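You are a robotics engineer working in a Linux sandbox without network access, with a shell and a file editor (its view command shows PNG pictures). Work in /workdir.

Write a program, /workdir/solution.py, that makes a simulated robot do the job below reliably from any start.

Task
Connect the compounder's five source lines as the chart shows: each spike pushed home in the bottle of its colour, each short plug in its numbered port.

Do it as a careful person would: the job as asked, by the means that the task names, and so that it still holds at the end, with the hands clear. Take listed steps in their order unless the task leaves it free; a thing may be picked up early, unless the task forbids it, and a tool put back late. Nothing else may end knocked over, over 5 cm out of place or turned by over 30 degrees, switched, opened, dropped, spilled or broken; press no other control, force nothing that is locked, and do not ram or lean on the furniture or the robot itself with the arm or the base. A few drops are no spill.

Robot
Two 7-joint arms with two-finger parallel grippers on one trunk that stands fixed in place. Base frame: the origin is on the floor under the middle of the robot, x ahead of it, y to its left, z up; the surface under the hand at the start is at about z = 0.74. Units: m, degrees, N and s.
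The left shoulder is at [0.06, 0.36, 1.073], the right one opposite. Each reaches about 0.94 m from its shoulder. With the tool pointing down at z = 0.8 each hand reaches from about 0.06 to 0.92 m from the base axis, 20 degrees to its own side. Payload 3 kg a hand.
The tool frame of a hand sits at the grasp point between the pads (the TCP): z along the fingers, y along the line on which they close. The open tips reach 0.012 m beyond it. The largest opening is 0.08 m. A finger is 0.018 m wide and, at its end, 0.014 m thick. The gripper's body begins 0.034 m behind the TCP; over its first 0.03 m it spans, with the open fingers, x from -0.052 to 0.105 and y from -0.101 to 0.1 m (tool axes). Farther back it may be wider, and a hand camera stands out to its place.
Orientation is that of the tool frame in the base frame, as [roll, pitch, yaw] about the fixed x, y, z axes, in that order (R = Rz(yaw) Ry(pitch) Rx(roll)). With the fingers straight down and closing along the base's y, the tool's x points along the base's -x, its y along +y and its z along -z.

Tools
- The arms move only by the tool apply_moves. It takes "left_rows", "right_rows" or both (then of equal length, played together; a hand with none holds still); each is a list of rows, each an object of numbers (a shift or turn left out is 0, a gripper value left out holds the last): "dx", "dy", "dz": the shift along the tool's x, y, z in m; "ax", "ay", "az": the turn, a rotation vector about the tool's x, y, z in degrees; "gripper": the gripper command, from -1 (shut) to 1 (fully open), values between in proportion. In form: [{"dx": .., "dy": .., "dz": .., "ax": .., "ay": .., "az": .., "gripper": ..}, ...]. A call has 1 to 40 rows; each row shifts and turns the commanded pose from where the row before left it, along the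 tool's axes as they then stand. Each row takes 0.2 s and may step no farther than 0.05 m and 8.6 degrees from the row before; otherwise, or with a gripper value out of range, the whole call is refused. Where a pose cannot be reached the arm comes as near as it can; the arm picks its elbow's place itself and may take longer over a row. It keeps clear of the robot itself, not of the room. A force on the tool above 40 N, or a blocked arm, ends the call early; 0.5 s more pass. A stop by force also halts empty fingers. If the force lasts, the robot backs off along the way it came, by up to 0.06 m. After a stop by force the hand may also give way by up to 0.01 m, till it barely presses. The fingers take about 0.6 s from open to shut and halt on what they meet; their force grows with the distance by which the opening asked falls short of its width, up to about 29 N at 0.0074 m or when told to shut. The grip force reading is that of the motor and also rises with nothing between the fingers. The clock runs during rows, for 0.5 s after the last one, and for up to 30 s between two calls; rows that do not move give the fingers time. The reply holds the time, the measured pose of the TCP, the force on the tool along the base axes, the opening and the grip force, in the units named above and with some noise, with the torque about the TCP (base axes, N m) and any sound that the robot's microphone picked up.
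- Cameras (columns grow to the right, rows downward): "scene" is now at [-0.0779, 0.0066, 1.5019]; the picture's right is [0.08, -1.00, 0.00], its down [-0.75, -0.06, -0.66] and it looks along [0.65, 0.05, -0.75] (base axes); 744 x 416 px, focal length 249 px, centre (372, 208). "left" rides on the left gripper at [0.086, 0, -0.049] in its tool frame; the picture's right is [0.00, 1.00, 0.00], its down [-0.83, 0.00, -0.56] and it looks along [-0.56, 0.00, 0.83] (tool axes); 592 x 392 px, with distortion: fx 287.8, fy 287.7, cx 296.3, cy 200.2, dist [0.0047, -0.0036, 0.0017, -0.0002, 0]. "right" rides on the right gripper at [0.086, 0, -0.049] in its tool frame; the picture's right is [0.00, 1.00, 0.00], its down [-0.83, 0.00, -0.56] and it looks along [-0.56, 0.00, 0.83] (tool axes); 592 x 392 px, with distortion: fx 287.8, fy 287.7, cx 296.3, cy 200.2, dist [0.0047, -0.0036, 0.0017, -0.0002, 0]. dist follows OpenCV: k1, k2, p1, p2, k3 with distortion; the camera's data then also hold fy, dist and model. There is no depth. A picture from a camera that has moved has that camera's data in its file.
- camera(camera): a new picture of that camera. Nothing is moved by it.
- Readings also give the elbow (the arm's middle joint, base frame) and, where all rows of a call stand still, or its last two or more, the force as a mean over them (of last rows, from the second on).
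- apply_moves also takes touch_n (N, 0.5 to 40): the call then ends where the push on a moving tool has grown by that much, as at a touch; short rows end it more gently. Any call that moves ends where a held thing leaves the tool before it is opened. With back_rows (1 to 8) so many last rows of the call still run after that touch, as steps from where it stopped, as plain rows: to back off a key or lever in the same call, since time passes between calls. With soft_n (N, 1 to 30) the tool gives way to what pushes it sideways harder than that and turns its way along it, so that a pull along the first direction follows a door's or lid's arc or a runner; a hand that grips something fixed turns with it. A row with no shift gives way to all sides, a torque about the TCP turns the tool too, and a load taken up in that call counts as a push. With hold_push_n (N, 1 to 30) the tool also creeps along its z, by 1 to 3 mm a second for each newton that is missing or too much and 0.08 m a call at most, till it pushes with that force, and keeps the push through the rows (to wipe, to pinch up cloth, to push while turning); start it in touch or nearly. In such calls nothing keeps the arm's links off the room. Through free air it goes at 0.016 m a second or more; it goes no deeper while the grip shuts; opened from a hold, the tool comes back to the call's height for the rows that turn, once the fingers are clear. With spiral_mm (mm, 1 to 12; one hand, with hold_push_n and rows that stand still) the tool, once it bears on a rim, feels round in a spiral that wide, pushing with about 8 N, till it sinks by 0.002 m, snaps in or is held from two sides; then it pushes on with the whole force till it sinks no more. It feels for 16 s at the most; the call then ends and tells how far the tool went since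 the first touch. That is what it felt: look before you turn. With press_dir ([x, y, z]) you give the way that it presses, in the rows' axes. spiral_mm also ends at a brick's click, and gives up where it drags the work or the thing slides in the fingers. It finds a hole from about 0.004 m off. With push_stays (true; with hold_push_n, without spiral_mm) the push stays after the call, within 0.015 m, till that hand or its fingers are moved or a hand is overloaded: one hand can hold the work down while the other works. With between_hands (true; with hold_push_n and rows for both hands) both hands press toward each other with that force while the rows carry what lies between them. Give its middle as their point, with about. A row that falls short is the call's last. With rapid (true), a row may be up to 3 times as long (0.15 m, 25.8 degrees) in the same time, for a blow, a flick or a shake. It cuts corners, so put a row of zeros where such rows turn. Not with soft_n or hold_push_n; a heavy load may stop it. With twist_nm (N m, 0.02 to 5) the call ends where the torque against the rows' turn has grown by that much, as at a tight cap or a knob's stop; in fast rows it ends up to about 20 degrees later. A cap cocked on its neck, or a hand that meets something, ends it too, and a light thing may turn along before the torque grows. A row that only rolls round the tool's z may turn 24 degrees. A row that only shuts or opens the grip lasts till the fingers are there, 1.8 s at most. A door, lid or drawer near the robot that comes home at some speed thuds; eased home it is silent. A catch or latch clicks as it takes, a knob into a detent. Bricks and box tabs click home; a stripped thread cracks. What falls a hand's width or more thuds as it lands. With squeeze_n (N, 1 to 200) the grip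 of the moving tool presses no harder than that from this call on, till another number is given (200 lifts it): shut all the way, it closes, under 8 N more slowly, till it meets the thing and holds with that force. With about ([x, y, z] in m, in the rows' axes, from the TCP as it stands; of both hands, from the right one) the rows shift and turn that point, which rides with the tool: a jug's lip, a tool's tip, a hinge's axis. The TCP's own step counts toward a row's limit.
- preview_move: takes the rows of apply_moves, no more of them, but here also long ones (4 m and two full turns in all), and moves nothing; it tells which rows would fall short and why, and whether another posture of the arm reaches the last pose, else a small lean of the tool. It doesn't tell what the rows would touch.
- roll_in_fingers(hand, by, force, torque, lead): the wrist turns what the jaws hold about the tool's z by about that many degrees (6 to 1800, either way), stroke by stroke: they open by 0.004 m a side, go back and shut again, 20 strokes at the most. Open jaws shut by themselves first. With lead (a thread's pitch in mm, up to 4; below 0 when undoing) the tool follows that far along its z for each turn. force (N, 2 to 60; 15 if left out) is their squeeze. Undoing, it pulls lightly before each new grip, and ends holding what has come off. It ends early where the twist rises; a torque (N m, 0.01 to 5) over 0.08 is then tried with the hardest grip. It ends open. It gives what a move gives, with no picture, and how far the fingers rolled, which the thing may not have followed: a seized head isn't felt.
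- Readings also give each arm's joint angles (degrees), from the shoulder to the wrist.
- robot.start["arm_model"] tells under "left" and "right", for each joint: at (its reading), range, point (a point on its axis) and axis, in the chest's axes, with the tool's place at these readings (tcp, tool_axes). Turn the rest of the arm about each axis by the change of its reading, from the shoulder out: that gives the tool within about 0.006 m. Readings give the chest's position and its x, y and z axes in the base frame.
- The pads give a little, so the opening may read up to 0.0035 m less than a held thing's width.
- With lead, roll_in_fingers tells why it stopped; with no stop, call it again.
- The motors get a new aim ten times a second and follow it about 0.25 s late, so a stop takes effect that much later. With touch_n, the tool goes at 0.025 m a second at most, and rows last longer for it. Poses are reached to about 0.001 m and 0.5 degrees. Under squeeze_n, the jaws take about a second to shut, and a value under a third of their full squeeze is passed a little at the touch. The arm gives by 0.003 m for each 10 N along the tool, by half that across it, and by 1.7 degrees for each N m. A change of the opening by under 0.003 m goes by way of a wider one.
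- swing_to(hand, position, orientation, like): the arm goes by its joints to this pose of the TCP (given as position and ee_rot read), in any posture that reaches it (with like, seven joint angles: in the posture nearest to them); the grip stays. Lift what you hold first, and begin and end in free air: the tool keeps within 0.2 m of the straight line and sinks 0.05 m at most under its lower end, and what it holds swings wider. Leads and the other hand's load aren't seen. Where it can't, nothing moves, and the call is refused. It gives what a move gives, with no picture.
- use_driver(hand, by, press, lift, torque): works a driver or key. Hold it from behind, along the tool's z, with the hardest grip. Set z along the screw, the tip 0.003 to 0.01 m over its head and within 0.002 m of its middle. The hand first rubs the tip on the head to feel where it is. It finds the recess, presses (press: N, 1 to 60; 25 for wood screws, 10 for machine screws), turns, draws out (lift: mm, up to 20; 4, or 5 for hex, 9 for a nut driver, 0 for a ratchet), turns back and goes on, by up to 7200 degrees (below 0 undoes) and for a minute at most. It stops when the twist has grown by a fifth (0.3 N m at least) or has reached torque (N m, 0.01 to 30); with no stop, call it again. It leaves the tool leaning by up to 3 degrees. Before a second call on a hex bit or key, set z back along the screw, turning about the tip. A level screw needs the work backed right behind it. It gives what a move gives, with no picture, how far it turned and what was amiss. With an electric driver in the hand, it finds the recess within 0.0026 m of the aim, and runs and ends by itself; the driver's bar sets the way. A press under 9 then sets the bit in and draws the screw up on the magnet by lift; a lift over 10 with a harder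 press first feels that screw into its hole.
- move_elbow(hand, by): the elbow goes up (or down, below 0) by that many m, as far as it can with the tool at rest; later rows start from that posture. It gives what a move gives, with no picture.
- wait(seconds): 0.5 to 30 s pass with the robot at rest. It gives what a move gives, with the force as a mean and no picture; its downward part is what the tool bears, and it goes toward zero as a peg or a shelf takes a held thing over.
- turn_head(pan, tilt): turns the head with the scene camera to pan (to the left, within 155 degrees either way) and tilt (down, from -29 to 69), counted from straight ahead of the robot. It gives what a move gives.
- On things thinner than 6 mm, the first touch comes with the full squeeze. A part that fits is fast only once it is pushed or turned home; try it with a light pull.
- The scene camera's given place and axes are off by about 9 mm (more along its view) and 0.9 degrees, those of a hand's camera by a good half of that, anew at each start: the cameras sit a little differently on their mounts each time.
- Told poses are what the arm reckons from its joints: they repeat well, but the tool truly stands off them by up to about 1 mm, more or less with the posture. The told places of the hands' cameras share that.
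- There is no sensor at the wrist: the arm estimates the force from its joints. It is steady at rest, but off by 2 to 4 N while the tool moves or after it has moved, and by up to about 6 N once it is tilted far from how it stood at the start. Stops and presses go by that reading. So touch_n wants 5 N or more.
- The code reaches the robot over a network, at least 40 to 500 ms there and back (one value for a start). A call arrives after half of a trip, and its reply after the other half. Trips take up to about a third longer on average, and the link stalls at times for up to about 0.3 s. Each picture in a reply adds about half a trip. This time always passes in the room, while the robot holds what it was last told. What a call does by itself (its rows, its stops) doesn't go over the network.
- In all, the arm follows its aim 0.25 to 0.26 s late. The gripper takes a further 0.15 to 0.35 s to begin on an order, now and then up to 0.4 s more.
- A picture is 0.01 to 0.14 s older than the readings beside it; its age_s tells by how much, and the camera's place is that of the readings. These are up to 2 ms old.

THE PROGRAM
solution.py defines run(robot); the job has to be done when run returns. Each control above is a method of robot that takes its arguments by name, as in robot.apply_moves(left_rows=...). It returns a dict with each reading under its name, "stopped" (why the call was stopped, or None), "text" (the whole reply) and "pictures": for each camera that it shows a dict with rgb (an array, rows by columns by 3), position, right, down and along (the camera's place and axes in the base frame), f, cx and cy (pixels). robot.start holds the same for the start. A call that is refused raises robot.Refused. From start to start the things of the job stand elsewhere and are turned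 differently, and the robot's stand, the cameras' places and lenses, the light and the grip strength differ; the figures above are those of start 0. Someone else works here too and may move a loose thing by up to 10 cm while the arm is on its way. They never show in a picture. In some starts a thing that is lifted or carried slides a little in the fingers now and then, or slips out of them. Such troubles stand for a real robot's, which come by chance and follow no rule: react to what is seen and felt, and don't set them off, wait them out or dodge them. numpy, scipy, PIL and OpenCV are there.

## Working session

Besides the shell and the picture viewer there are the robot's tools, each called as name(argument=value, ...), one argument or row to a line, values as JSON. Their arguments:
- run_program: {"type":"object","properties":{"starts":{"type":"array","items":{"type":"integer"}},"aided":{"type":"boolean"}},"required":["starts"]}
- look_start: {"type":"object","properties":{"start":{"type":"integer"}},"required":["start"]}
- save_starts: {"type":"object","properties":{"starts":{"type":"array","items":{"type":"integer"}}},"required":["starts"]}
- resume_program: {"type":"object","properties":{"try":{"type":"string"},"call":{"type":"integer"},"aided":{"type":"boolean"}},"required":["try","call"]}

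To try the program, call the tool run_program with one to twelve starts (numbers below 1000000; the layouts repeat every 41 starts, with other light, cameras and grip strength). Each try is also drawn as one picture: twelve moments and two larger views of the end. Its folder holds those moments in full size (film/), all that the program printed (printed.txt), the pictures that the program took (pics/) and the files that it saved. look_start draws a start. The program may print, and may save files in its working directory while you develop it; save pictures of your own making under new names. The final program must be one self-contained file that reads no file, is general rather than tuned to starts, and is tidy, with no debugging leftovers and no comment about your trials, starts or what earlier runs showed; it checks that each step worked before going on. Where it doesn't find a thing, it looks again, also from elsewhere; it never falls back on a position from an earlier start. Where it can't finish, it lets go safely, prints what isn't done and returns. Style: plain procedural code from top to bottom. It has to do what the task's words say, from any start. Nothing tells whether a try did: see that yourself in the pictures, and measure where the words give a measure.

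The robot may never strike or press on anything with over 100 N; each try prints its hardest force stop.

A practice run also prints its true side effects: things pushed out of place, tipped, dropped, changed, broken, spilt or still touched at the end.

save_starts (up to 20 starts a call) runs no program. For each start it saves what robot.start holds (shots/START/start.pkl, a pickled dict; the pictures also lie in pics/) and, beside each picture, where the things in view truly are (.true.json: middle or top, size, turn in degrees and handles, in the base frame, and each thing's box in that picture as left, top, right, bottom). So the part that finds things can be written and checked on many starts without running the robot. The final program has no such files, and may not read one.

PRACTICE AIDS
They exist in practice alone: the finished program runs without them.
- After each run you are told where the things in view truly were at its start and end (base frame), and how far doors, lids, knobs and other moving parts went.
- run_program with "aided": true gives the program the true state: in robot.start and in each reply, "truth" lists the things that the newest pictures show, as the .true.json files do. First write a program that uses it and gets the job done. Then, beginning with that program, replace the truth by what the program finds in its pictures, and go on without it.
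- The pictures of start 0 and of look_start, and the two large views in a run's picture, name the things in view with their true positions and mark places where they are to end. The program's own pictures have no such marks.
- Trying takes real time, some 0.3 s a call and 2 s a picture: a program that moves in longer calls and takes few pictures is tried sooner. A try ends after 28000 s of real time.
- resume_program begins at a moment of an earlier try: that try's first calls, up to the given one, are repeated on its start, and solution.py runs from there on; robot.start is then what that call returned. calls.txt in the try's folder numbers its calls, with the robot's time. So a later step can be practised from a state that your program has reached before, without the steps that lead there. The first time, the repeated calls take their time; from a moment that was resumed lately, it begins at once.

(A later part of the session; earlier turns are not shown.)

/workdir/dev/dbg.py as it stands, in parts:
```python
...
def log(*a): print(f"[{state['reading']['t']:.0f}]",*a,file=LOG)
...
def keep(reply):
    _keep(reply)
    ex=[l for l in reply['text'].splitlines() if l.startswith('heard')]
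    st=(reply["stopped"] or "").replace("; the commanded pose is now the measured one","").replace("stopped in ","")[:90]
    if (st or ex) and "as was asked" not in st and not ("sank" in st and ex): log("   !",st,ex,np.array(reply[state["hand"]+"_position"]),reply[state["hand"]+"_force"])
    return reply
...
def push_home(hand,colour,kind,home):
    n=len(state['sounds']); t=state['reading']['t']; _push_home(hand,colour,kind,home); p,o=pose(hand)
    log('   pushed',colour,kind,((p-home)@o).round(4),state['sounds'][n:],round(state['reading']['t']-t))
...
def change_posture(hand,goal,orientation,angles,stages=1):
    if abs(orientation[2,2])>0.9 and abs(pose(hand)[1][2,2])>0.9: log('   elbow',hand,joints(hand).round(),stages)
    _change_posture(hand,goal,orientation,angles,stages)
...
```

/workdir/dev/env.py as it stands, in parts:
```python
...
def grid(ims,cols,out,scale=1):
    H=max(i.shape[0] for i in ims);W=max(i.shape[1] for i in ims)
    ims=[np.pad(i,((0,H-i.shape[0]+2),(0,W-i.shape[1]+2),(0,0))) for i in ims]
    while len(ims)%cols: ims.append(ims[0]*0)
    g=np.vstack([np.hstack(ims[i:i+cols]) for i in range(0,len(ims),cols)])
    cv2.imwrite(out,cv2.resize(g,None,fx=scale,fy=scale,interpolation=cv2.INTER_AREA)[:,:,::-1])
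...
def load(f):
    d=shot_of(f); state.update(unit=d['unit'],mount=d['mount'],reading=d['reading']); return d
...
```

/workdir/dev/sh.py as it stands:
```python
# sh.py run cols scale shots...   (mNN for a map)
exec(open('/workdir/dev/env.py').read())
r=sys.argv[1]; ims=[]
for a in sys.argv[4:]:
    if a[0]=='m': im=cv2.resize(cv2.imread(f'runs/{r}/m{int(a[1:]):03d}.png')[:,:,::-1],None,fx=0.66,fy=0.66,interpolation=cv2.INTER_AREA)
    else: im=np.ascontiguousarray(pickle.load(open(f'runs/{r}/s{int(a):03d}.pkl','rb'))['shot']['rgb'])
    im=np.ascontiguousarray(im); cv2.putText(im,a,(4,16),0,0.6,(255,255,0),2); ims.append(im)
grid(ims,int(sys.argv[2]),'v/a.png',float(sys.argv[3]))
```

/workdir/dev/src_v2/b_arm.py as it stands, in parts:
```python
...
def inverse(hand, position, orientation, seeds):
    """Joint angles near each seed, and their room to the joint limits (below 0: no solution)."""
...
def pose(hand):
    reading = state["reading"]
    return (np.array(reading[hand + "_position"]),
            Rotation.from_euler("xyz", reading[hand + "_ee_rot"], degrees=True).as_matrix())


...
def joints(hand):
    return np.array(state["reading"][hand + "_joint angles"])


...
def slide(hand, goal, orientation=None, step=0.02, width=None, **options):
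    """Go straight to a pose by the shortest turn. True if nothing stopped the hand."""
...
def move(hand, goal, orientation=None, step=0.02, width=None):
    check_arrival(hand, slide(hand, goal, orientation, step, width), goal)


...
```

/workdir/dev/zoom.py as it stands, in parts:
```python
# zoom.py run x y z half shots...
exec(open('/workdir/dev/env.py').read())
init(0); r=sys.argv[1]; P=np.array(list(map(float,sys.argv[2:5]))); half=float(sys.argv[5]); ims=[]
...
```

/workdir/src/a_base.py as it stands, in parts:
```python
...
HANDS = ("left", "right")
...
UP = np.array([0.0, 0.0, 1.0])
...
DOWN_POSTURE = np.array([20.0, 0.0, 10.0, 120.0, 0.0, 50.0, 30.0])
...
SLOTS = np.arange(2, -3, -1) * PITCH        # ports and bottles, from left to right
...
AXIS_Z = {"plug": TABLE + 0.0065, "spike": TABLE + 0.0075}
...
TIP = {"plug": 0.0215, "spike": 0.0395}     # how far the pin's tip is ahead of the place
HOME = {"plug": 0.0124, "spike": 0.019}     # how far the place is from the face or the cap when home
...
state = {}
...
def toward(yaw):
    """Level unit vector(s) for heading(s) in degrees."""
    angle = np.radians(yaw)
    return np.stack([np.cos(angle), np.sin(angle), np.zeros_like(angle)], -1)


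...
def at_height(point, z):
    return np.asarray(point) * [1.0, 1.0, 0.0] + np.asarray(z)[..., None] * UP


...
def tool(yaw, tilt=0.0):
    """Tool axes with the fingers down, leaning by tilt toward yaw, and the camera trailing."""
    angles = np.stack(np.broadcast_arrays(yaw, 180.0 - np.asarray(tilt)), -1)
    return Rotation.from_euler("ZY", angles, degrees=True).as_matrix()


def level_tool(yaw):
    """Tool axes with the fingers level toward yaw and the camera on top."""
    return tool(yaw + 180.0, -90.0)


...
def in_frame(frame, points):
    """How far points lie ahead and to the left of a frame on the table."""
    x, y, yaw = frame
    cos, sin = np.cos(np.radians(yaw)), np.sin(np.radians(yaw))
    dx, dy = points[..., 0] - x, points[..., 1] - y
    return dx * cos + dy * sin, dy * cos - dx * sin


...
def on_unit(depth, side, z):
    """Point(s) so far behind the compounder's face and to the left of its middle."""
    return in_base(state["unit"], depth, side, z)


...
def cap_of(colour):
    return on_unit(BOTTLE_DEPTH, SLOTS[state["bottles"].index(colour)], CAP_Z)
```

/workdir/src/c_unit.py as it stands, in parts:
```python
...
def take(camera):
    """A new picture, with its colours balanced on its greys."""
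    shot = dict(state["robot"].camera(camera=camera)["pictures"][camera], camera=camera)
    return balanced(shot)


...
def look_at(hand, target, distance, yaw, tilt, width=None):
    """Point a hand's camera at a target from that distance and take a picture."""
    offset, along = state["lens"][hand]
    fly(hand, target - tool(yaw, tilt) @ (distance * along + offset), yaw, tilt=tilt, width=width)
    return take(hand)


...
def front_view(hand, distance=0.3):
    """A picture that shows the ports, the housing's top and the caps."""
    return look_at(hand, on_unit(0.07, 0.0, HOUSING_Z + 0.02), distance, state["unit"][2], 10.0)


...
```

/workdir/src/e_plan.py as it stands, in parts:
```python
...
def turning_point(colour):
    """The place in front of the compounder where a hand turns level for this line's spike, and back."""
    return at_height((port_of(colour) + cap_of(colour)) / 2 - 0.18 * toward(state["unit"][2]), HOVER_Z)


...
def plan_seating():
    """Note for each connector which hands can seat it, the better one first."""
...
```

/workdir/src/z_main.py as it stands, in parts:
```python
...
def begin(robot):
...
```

View /workdir/v/a.png

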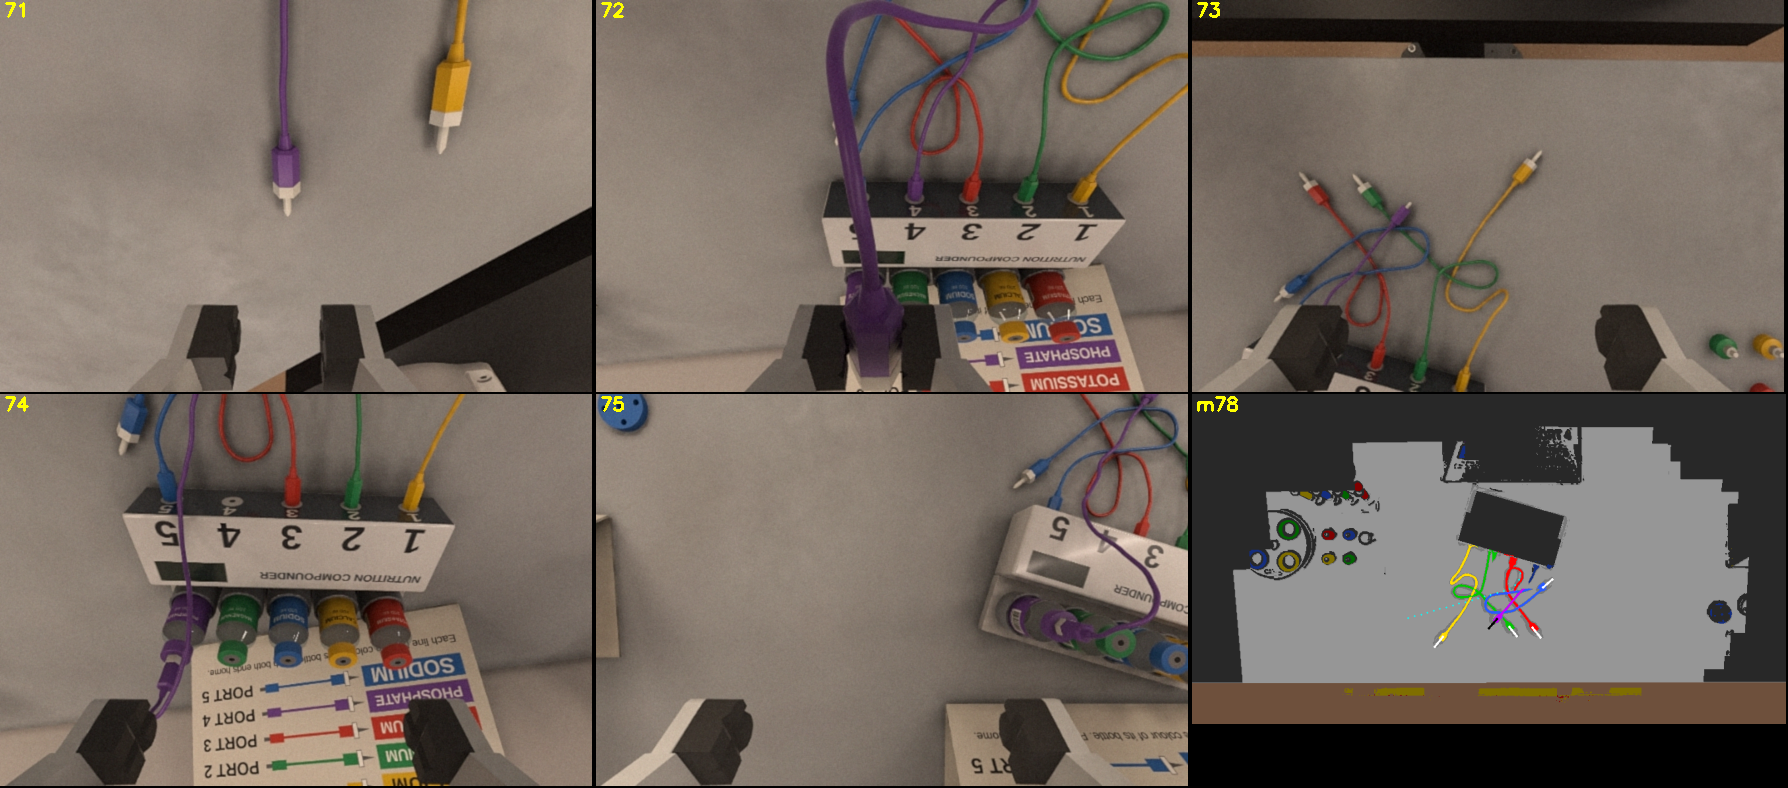

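```bash
cd /workdir; awk '$2>705 && $2<752' runs/021_start17/calls.txt | tr '\n' ';'; echo; cat dev/e13.py; cat dev/build.sh; ls runs/021_start17/film
```

```text
351 706.6 s apply_moves;352 708.0 s swing_to;353 709.3 s swing_to;354 710.7 s apply_moves;355 710.8 s camera;356 713.1 s apply_moves;357 714.1 s apply_moves;358 716.0 s apply_moves;359 717.2 s apply_moves;360 723.2 s apply_moves;361 723.4 s camera;362 725.2 s swing_to;363 727.1 s swing_to;364 729.1 s swing_to;365 731.7 s apply_moves;366 732.9 s apply_moves;367 734.6 s apply_moves;368 738.9 s apply_moves;369 740.1 s apply_moves;370 741.5 s apply_moves;371 744.5 s apply_moves;372 749.1 s swing_to;373 750.9 s apply_moves;374 751.0 s camera;
def where(colour,tag,ref):
    for cam in ('scene',state['hand']):
        t=[t for t in state['robot'].camera(camera=cam)['truth'] if t['name']==colour+' line spike']
        if t: log('    spike',tag,np.array(t[0]['centre']),'in lane frame',np.round(in_frame(ref,np.array(t[0]['centre'])),3),t[0].get('yaw'),t[0].get('tilt')); return
    log('    spike',tag,'unseen')
def seat_plug(colour):
    hand, _, _, _ = pick_up(colour, "plug", lambda: connector_grasp(colour, "plug"))
    above_axis = (pose(hand)[0][2] - AXIS_Z["plug"]) * UP
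    forget(colour)
    yaw = state["unit"][2]
    def before_port(distance):
        return port_of(colour, distance + GRIP_BACK["plug"]) + above_axis
    overhead, lane_yaw = spike_lane(hand, colour)
    hoist(hand, overhead, lane_yaw); ref=(*(overhead-0.06*toward(lane_yaw))[:2],lane_yaw); log(colour,'lane',lane_yaw-yaw,level_distance(overhead,port_of(colour)))
    for i in range(3): where(colour,'hang',ref)
    move(hand, overhead - 0.09 * UP); where(colour,'down',ref)
    a,b=pose(hand)[0],before_port(0.05) + 0.05 * UP
    for s in (1/3,2/3,1):
        fly(hand, a+s*(b-a), lane_yaw+s*(yaw-lane_yaw), step=0.025); where(colour,f'sweep{s:.1f}',ref)
    move(hand, before_port(0.042), tool(yaw))
    slide(hand, before_port(TIP["plug"] + 0.0045), tool(yaw), step=0.004, touch_n=10.0)
    push_home(hand, colour, "plug", before_port(HOME["plug"]))
    slide(hand, pose(hand)[0] + 0.05 * UP)
    survey(hand, at_height(0.75 * overhead + 0.25 * port_of(colour), TABLE)); where(colour,'end',ref)
def open_ends():
    return [(c,'plug') for c in state['chart'] if (c,'plug') not in state['seated']] if len(state['seated'])<3 else []
cd /workdir; cat src/*.py dev/dbg.py $@ > solution.py; python -m pyflakes solution.py 2>/dev/null | grep -v -e redefinition -e 'imported but'; python -m py_compile solution.py
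00_0s.png
01_27s.png
02_69s.png
03_108s.png
04_156s.png
05_235s.png
06_365s.png
07_507s.png
08_657s.png
09_769s.png
10_905s.png
11_1053s.png
```

```bash
cd /workdir; cat > dev/restore.py <<'E'
def restore(robot,lay,pk):
    st=pickle.load(open(f'/workdir/shots/{lay}/start.pkl','rb'))
    class R: start=st
    begin(R); state['robot']=robot; state['reading']=robot.start
    d=pickle.load(open(pk,'rb')); state.update(unit=d['unit'],mount=d['mount'],seated=d['seated'],hand=d['shot']['camera'],bottles=['red','yellow','blue','green','purple'])
    state['units']={h:d['unit'] for h in HANDS}
    return d
E
cat > dev/e14.py <<'E'
def side(tag):
    log(tag,joints('right').round()); take('left'); take('scene')
def run(robot):
    restore(robot,17,'/workdir/runs/021_start17/s072.pkl'); state['chart']=['yellow','green','red','purple','blue']; plan_seating()
    hand='right'; colour='purple'; state['held']='spike'
    tgt=at_height(turning_point(colour),0.9)+[0.05,0,0]
    look_at('left',tgt,0.45,-90.0,40.0); side('start')
    yaw, angles, _ = state["level"][hand, colour]
    ahead, level = toward(yaw), level_tool(yaw)
    cap = cap_of(colour) - (0.7534 - AXIS_Z["spike"]) * ahead
    sw=robot.swing_to
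    def swing_to(**k):
        r=keep(sw(**k)); side('swing'); return r
    robot.swing_to=swing_to
    change_posture(hand, turning_point(colour), level, angles, stages=3)
    move(hand, cap - 0.05 * ahead + 0.075 * UP, level); side('near')
    move(hand, cap + 0.06 * UP, level)
    slide(hand, cap + (TIP["spike"] + 0.003) * UP, level, step=0.004, touch_n=10.0)
    push_home(hand, colour, "spike", cap + HOME["spike"] * UP); side('in')
    position, orientation = pose(hand)
    slide(hand, position - 0.035 * orientation[:, 2], step=0.015); side('back')
    slide(hand, (pose(hand)[0]+turning_point(colour)+0.05*UP)/2); side('half')
    slide(hand, turning_point(colour)+0.05*UP); side('out')
E
sh dev/build.sh dev/restore.py dev/e14.py
```

```text
(no output)
```

resume_program(
  try="runs/021_start17",
  call=361,
  aided=true,
)

```text
start 17: the program ran to its end; ended at 755 s after 31 calls; force stops 0; side effects: none; picture: runs/022_start17/film.png
truly, at the start (base frame, m): red source line middle [0.525, -0.377, 0.743]; red line spike middle [0.665, -0.364, 0.747], turned -91.0 degrees; red line plug middle [0.641, -0.403, 0.746], turned -86.0 degrees; yellow source line middle [0.539, 0.146, 0.743]; yellow line spike middle [0.661, 0.195, 0.747], turned -78.0 degrees; yellow line plug middle [0.668, 0.151, 0.746], turned -78.0 degrees; blue source line middle [0.513, -0.43, 0.744]; blue line spike middle [0.628, -0.475, 0.747], turned -123.0 degrees; blue line plug middle [0.624, -0.505, 0.746], turned -119.0 degrees; green source line middle [0.657, -0.262, 0.743]; green line spike middle [0.787, -0.282, 0.747], turned -109.0 degrees; green line plug middle [0.771, -0.323, 0.746], turned -109.0 degrees; purple source line middle [0.648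, 0.105, 0.743]; purple line spike middle [0.758, 0.176, 0.747], turned -67.0 degrees; purple line plug middle [0.773, 0.135, 0.746], turned -67.0 degrees; nutrition compounder middle [0.696, -0.071, 0.771], turned -104.0 degrees
truly, at the end (base frame, m): red source line middle [0.516, -0.069, 0.749]; red line spike middle [0.383, -0.139, 0.747], turned -52.0 degrees; red line plug middle [0.606, -0.046, 0.772], turned -107.0 degrees; yellow source line middle [0.508, 0.084, 0.753]; yellow line spike middle [0.353, 0.15, 0.747], turned 51.0 degrees; yellow line plug middle [0.638, 0.063, 0.772], turned 73.0 degrees; blue source line middle [0.468, -0.069, 0.753]; blue line spike middle [0.518, -0.159, 0.747], turned 52.0 degrees; blue line plug middle [0.573, -0.156, 0.771], turned 73.0 degrees; green source line middle [0.495, 0.033, 0.751]; green line spike middle [0.371, -0.063, 0.747], turned 125.0 degrees; green line plug middle [0.622, 0.008, 0.772], turned -106.0 degrees; purple source line middle [0.585, -0.161, 0.829]; purple line spike middle [0.701, -0.193, 0.873], turned -105.0 degrees; purple line plug middle [0.49, -0.032, 0.747], turned -177.0 degrees; nutrition compounder middle [0.691, -0.071, 0.771], turned -106.0 degrees
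```

```bash
cd /workdir; grep -v shot runs/022_start17/log.txt; python dev/sh.py 022_start17 3 1.0 1 3 5 7 9 11 13 15 17
```

```text
[729] start [ 51.  -3. -19. 142. -15.  35.  58.]
[732] swing [ 79.   4. -39. 134. -38.  54.  25.]
[734] swing [117.  16. -71. 139. -64.  54.  -4.]
[736] swing [133.  57. -81. 147. -92.  32. -10.]
[739] near [  96.   63.  -72.  125. -119.   30.   12.]
[748]    pushed purple spike [-0.0006  0.     -0.0003] ['heard: snap'] 6
[748] in [  84.   69.  -64.  115. -117.   33.   14.]
[750] back [  89.   67.  -64.  120. -115.   35.   14.]
[752] half [ 111.   58.  -74.  136. -108.   34.    4.]
[754]    !  ['heard: pop, thud'] [ 0.4827 -0.1071  1.0111] [3.1, 2.2, -0.6]
[754] out [139.  52. -90. 149. -93.  34. -16.]
```

View /workdir/v/a.png

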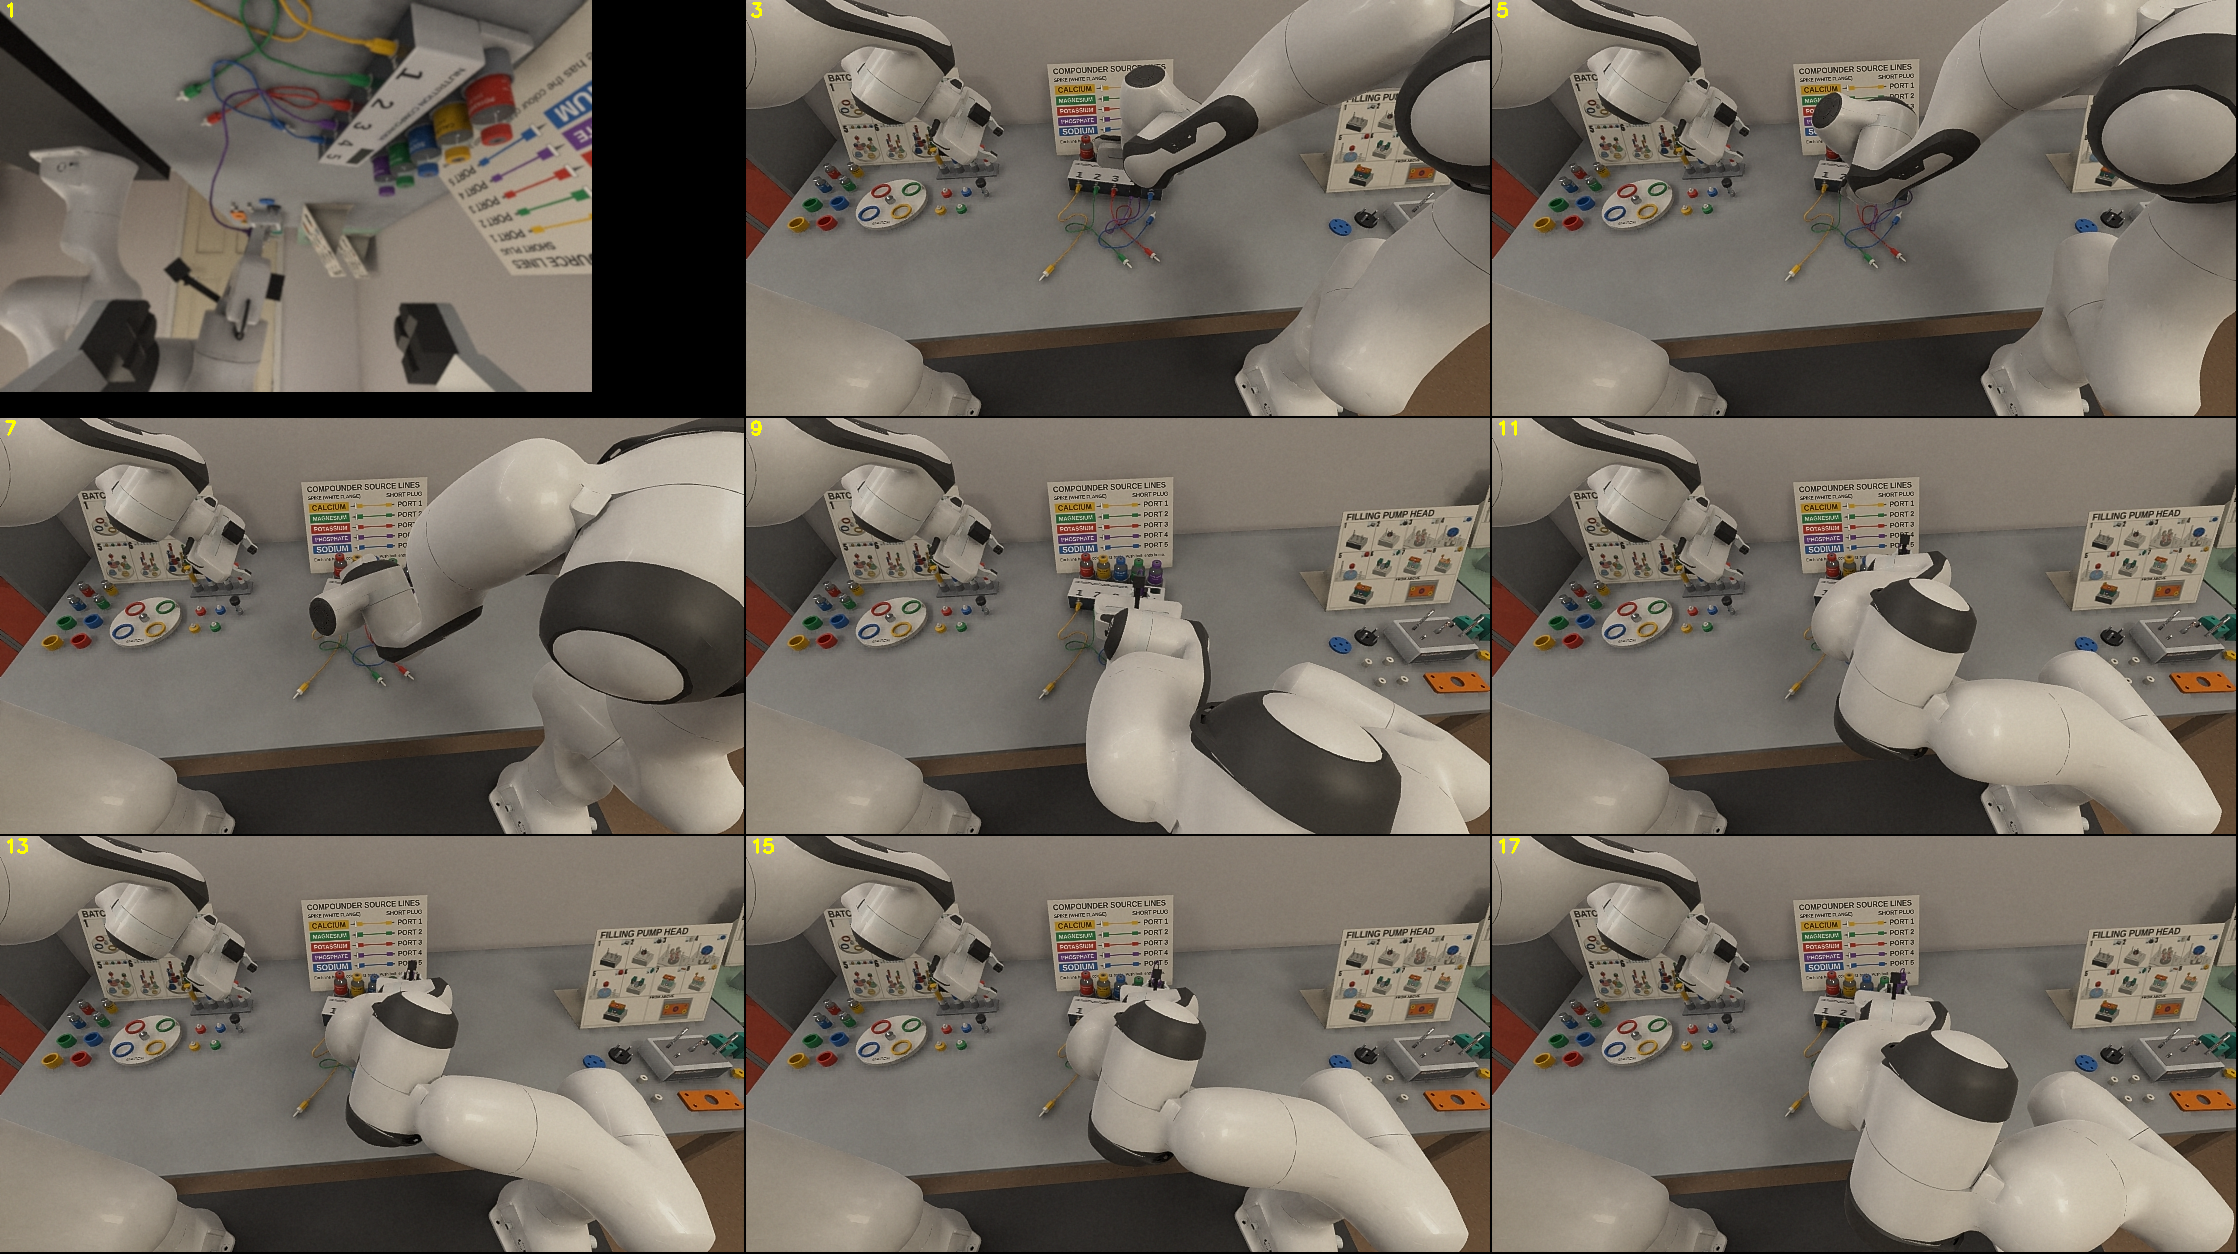

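```bash
cd /workdir; python - <<'E'
exec(open('/workdir/dev/env.py').read())
ims=[]
for n in (4,6,8,10,12,14,16,18):
    im=pickle.load(open(f'runs/022_start17/s{n:03d}.pkl','rb'))['shot']['rgb'][::-1,::-1][60:360,130:470]
    im=cv2.resize(np.ascontiguousarray(im),None,fx=1.45,fy=1.45,interpolation=cv2.INTER_CUBIC); cv2.putText(im,str(n),(4,16),0,0.6,(255,255,0),2); ims.append(im)
grid(ims,4,'v/a.png',1)
E
```

```text
(no output)
```

View /workdir/v/a.png

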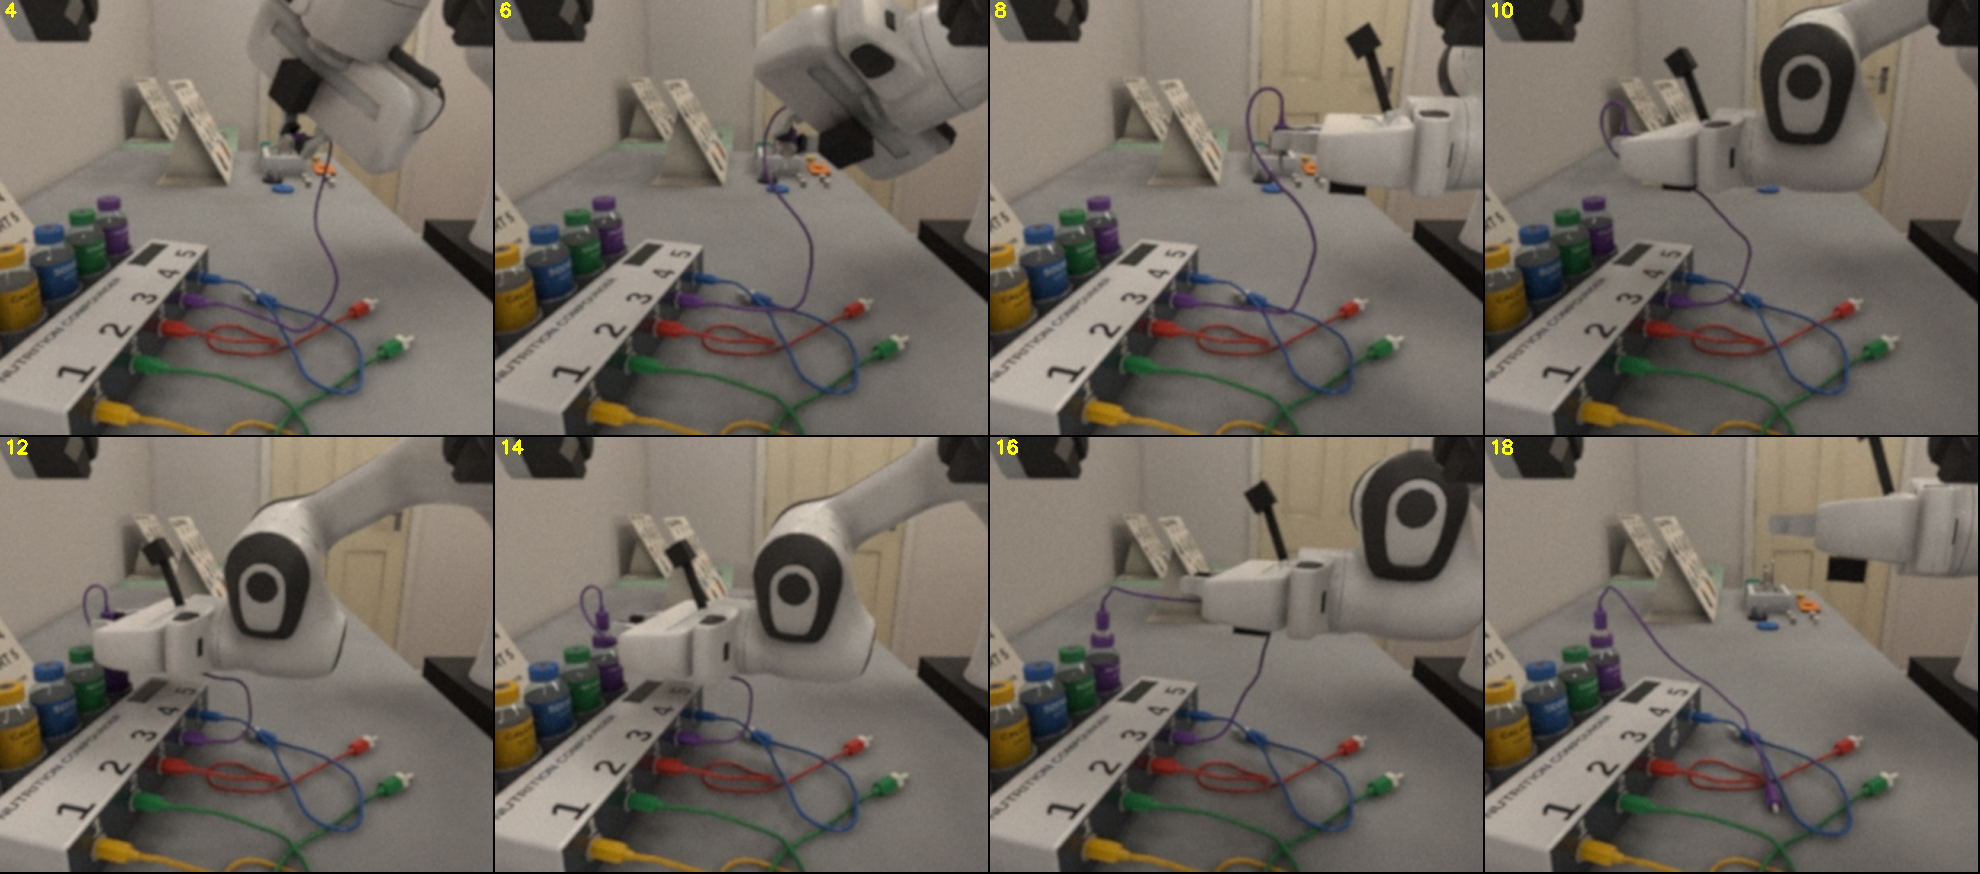

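```bash
cd /workdir; tail -16 runs/022_start17/calls.txt | tr '\n' ';'; cat > dev/e15.py <<'E'
def side(tag):
    log(tag,joints('right').round(),pose('right')[0]); take('left')
def run(robot):
    restore(robot,17,'/workdir/runs/021_start17/s072.pkl'); state['chart']=['yellow','green','red','purple','blue']
    hand='right'; colour='purple'
    position, orientation = pose(hand); d,s=in_frame(state['unit'],position)
    slide(hand, position - 0.04 * orientation[:, 2], step=0.015); side('back')
    for z in (0.93,0.975,1.02):
        slide(hand, on_unit(0.075,s,z)); side('up')
    for d in (0.02,-0.04,-0.08,-0.118):
        slide(hand, on_unit(d,s,1.02)); side('out')
E
sh dev/build.sh dev/restore.py dev/e15.py
```

```text
377 739.6 s camera;378 740.9 s apply_moves;379 742.5 s apply_moves;380 746.9 s apply_moves;381 748.1 s apply_moves;382 748.2 s camera;383 748.4 s camera;384 749.9 s apply_moves;385 750.0 s camera;386 750.2 s camera;387 752.1 s apply_moves;388 752.3 s camera;389 752.4 s camera;390 754.5 s apply_moves;391 754.6 s camera;392 754.8 s camera;
```

resume_program(
  try="runs/022_start17",
  call=381,
)

```text
start 17: the program ran to its end; ended at 759 s after 16 calls; force stops 0; side effects: sl purple line is still touched; picture: runs/023_start17/film.png
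truly, at the start (base frame, m): red source line middle [0.525, -0.377, 0.743]; red line spike middle [0.665, -0.364, 0.747], turned -91.0 degrees; red line plug middle [0.641, -0.403, 0.746], turned -86.0 degrees; yellow source line middle [0.539, 0.146, 0.743]; yellow line spike middle [0.661, 0.195, 0.747], turned -78.0 degrees; yellow line plug middle [0.668, 0.151, 0.746], turned -78.0 degrees; blue source line middle [0.513, -0.43, 0.744]; blue line spike middle [0.628, -0.475, 0.747], turned -123.0 degrees; blue line plug middle [0.624, -0.505, 0.746], turned -119.0 degrees; green source line middle [0.657, -0.262, 0.743]; green line spike middle [0.787, -0.282, 0.747], turned -109.0 degrees; green line plug middle [0.771, -0.323, 0.746], turned -109.0 degrees; purple source line middle [0.648, 0.105, 0.743]; purple line spike middle [0.758, 0.176, 0.747], turned -67.0 degrees; purple line plug middle [0.773, 0.135, 0.746], turned -67.0 degrees; nutrition compounder middle [0.696, -0.071, 0.771], turned -104.0 degrees
truly, at the end (base frame, m): red source line middle [0.487, -0.035, 0.749]; red line spike middle [0.387, -0.134, 0.748], turned -30.0 degrees; red line plug middle [0.566, -0.017, 0.772], turned -128.0 degrees; yellow source line middle [0.508, 0.093, 0.752]; yellow line spike middle [0.35, 0.152, 0.747], turned 54.0 degrees; yellow line plug middle [0.636, 0.073, 0.772], turned 52.0 degrees; blue source line middle [0.41, -0.02, 0.751]; blue line spike middle [0.472, -0.135, 0.747], turned 36.0 degrees; blue line plug middle [0.495, -0.107, 0.771], turned 52.0 degrees; green source line middle [0.489, 0.054, 0.75]; green line spike middle [0.374, -0.058, 0.747], turned 136.0 degrees; green line plug middle [0.601, 0.028, 0.772], turned -128.0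 degrees; purple source line middle [0.455, -0.114, 0.945]; purple line spike middle [0.593, -0.185, 0.875], turned -115.0 degrees; purple line plug middle [0.445, -0.052, 0.841], turned 114.0 degrees; phosphate bottle middle [0.597, -0.187, 0.815], turned -127.0 degrees
```

```bash
cd /workdir; grep -v shot runs/023_start17/log.txt; cat > dev/sv.py <<'E'
exec(open('/workdir/dev/env.py').read())
ims=[]
for n in map(int,sys.argv[2:]):
    im=pickle.load(open(f'runs/{sys.argv[1]}/s{n:03d}.pkl','rb'))['shot']['rgb'][::-1,::-1][60:330,130:470]
    im=cv2.resize(np.ascontiguousarray(im),None,fx=1.4,fy=1.4,interpolation=cv2.INTER_CUBIC); cv2.putText(im,str(n),(4,16),0,0.6,(255,255,0),2); ims.append(im)
grid(ims,4,'v/a.png',1)
E
python dev/sv.py 023_start17 1 2 3 4 5 6 7 8
```

```text
[749] back [  90.   67.  -64.  121. -114.   35.   14.] [ 0.6666 -0.1816  0.8832]
[750] up [  94.   64.  -70.  124. -117.   32.   12.] [ 0.6623 -0.1803  0.9304]
[752] up [  96.   59.  -75.  125. -120.   30.   10.] [ 0.6634 -0.1815  0.975 ]
[753] up [  99.   57.  -80.  126. -122.   28.    7.] [ 0.6633 -0.181   1.019 ]
[755] out [ 110.   58.  -85.  134. -117.   28.    5.] [ 0.6124 -0.1706  1.0196]
[756] out [ 124.   60.  -89.  142. -108.   27.   -0.] [ 0.551  -0.1534  1.0203]
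[758] out [ 132.   62.  -91.  148. -101.   28.   -6.] [ 0.5141 -0.145   1.0206]
[759]    !  ['heard: pop'] [ 0.4719 -0.1317  1.0255] [2.9, 1.6, -0.7]
[759] out [143.  61. -95. 153. -93.  26. -14.] [ 0.4719 -0.1317  1.0255]
```

View /workdir/v/a.png

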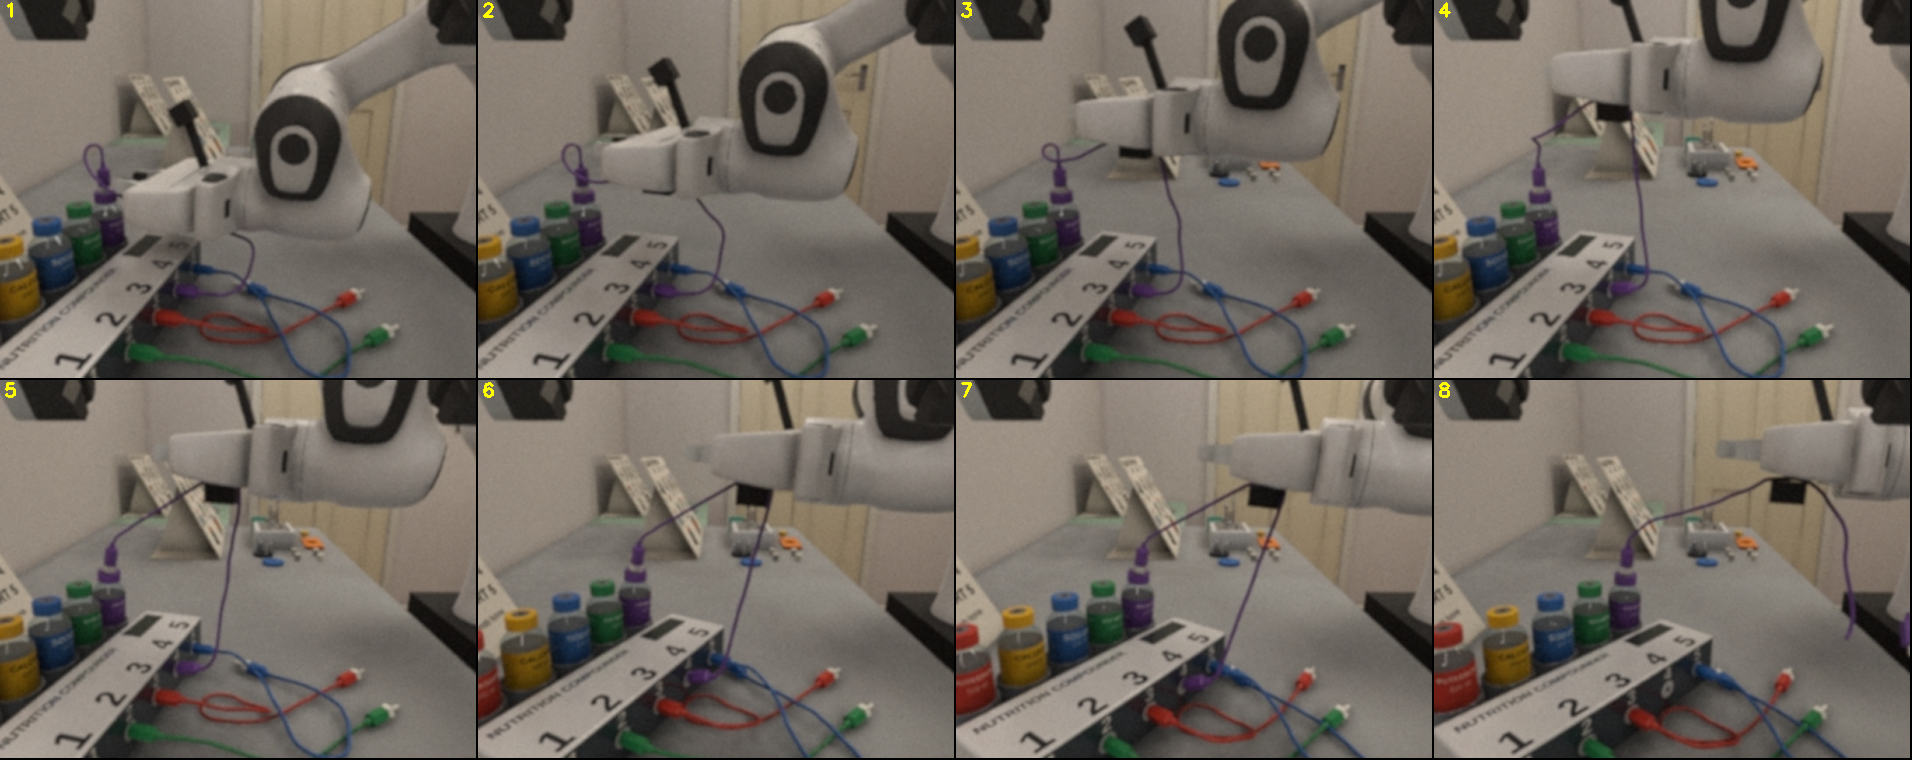

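```bash
cd /workdir; cat > dev/e15.py <<'E'
def side(tag):
    log(tag,joints('right').round(),pose('right')[0]); take('left')
def run(robot):
    restore(robot,17,'/workdir/runs/021_start17/s072.pkl'); state['chart']=['yellow','green','red','purple','blue']
    hand='right'; colour='purple'
    position, orientation = pose(hand); d,s=in_frame(state['unit'],position); s=(s+SLOTS[3])/2
    slide(hand, position - 0.04 * orientation[:, 2], step=0.015)
    place=on_unit(0.04,s,0.965)
    slide(hand, place); side('up')
    for a in (30,50,70,90):
        slide(hand, place, orientation@Rotation.from_euler('z',a,degrees=True).as_matrix()); side('roll')
    for d,z in ((0.0,0.99),(-0.118,1.01)):
        slide(hand, on_unit(d,s,z)); side('out')
    place=pose(hand)[0]; yaw=state['unit'][2]
    change_posture(hand, place, tool(yaw), inverse(hand, place, tool(yaw), DOWN_POSTURE)[0][0]); side('down')
    s=front_view(hand)
E
sh dev/build.sh dev/restore.py dev/e15.py
```

```text
(no output)
```

resume_program(
  try="runs/022_start17",
  call=381,
)

```text
start 17: the program ran to its end; ended at 767 s after 19 calls; force stops 0; side effects: none; picture: runs/024_start17/film.png
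truly, at the start (base frame, m): red source line middle [0.525, -0.377, 0.743]; red line spike middle [0.665, -0.364, 0.747], turned -91.0 degrees; red line plug middle [0.641, -0.403, 0.746], turned -86.0 degrees; yellow source line middle [0.539, 0.146, 0.743]; yellow line spike middle [0.661, 0.195, 0.747], turned -78.0 degrees; yellow line plug middle [0.668, 0.151, 0.746], turned -78.0 degrees; blue source line middle [0.513, -0.43, 0.744]; blue line spike middle [0.628, -0.475, 0.747], turned -123.0 degrees; blue line plug middle [0.624, -0.505, 0.746], turned -119.0 degrees; green source line middle [0.657, -0.262, 0.743]; green line spike middle [0.787, -0.282, 0.747], turned -109.0 degrees; green line plug middle [0.771, -0.323, 0.746], turned -109.0 degrees; purple source line middle [0.648, 0.105, 0.743]; purple line spike middle [0.758, 0.176, 0.747], turned -67.0 degrees; purple line plug middle [0.773, 0.135, 0.746], turned -67.0 degrees; nutrition compounder middle [0.696, -0.071, 0.771], turned -104.0 degrees
truly, at the end (base frame, m): red source line middle [0.515, -0.067, 0.75]; red line spike middle [0.384, -0.139, 0.747], turned -52.0 degrees; red line plug middle [0.611, -0.049, 0.772], turned -104.0 degrees; yellow source line middle [0.508, 0.083, 0.754]; yellow line spike middle [0.353, 0.15, 0.747], turned 51.0 degrees; yellow line plug middle [0.639, 0.061, 0.772], turned 76.0 degrees; blue source line middle [0.471, -0.073, 0.754]; blue line spike middle [0.518, -0.156, 0.747], turned 55.0 degrees; blue line plug middle [0.583, -0.16, 0.771], turned 76.0 degrees; green source line middle [0.496, 0.031, 0.751]; green line spike middle [0.37, -0.063, 0.747], turned 124.0 degrees; green line plug middle [0.625, 0.006, 0.772], turned -104.0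 degrees; purple source line middle [0.604, -0.157, 0.862]; purple line spike middle [0.711, -0.193, 0.872], turned -96.0 degrees; purple line plug middle [0.597, -0.105, 0.772], turned 76.0 degrees; nutrition compounder middle [0.696, -0.071, 0.771], turned -104.0 degrees
```

```bash
cd /workdir; grep -v shot runs/024_start17/log.txt; python dev/sv.py 024_start17 1 2 3 4 5 6 7 8
```

```text
[751] up [ 102.   59.  -74.  127. -112.   31.    4.] [ 0.636  -0.1452  0.9653]
[752] roll [ 100.   53.  -71.  128. -113.   36.   31.] [ 0.6363 -0.1447  0.9649]
[754] roll [  98.   50.  -69.  128. -114.   39.   50.] [ 0.6356 -0.1454  0.965 ]
[755] roll [  97.   47.  -67.  128. -115.   42.   68.] [ 0.6367 -0.1449  0.9646]
[757] roll [  94.   43.  -64.  129. -116.   45.   87.] [ 0.6357 -0.1449  0.9644]
[758] out [ 105.   37.  -71.  135. -114.   47.   82.] [ 0.5976 -0.1357  0.9901]
[760] out [ 138.   28.  -87.  150. -102.   57.   72.] [ 0.4814 -0.1061  1.0103]
[765] down [ 22.  -5.   8. 134.   1.  51.  44.] [ 0.4822 -0.1064  1.0108]
```

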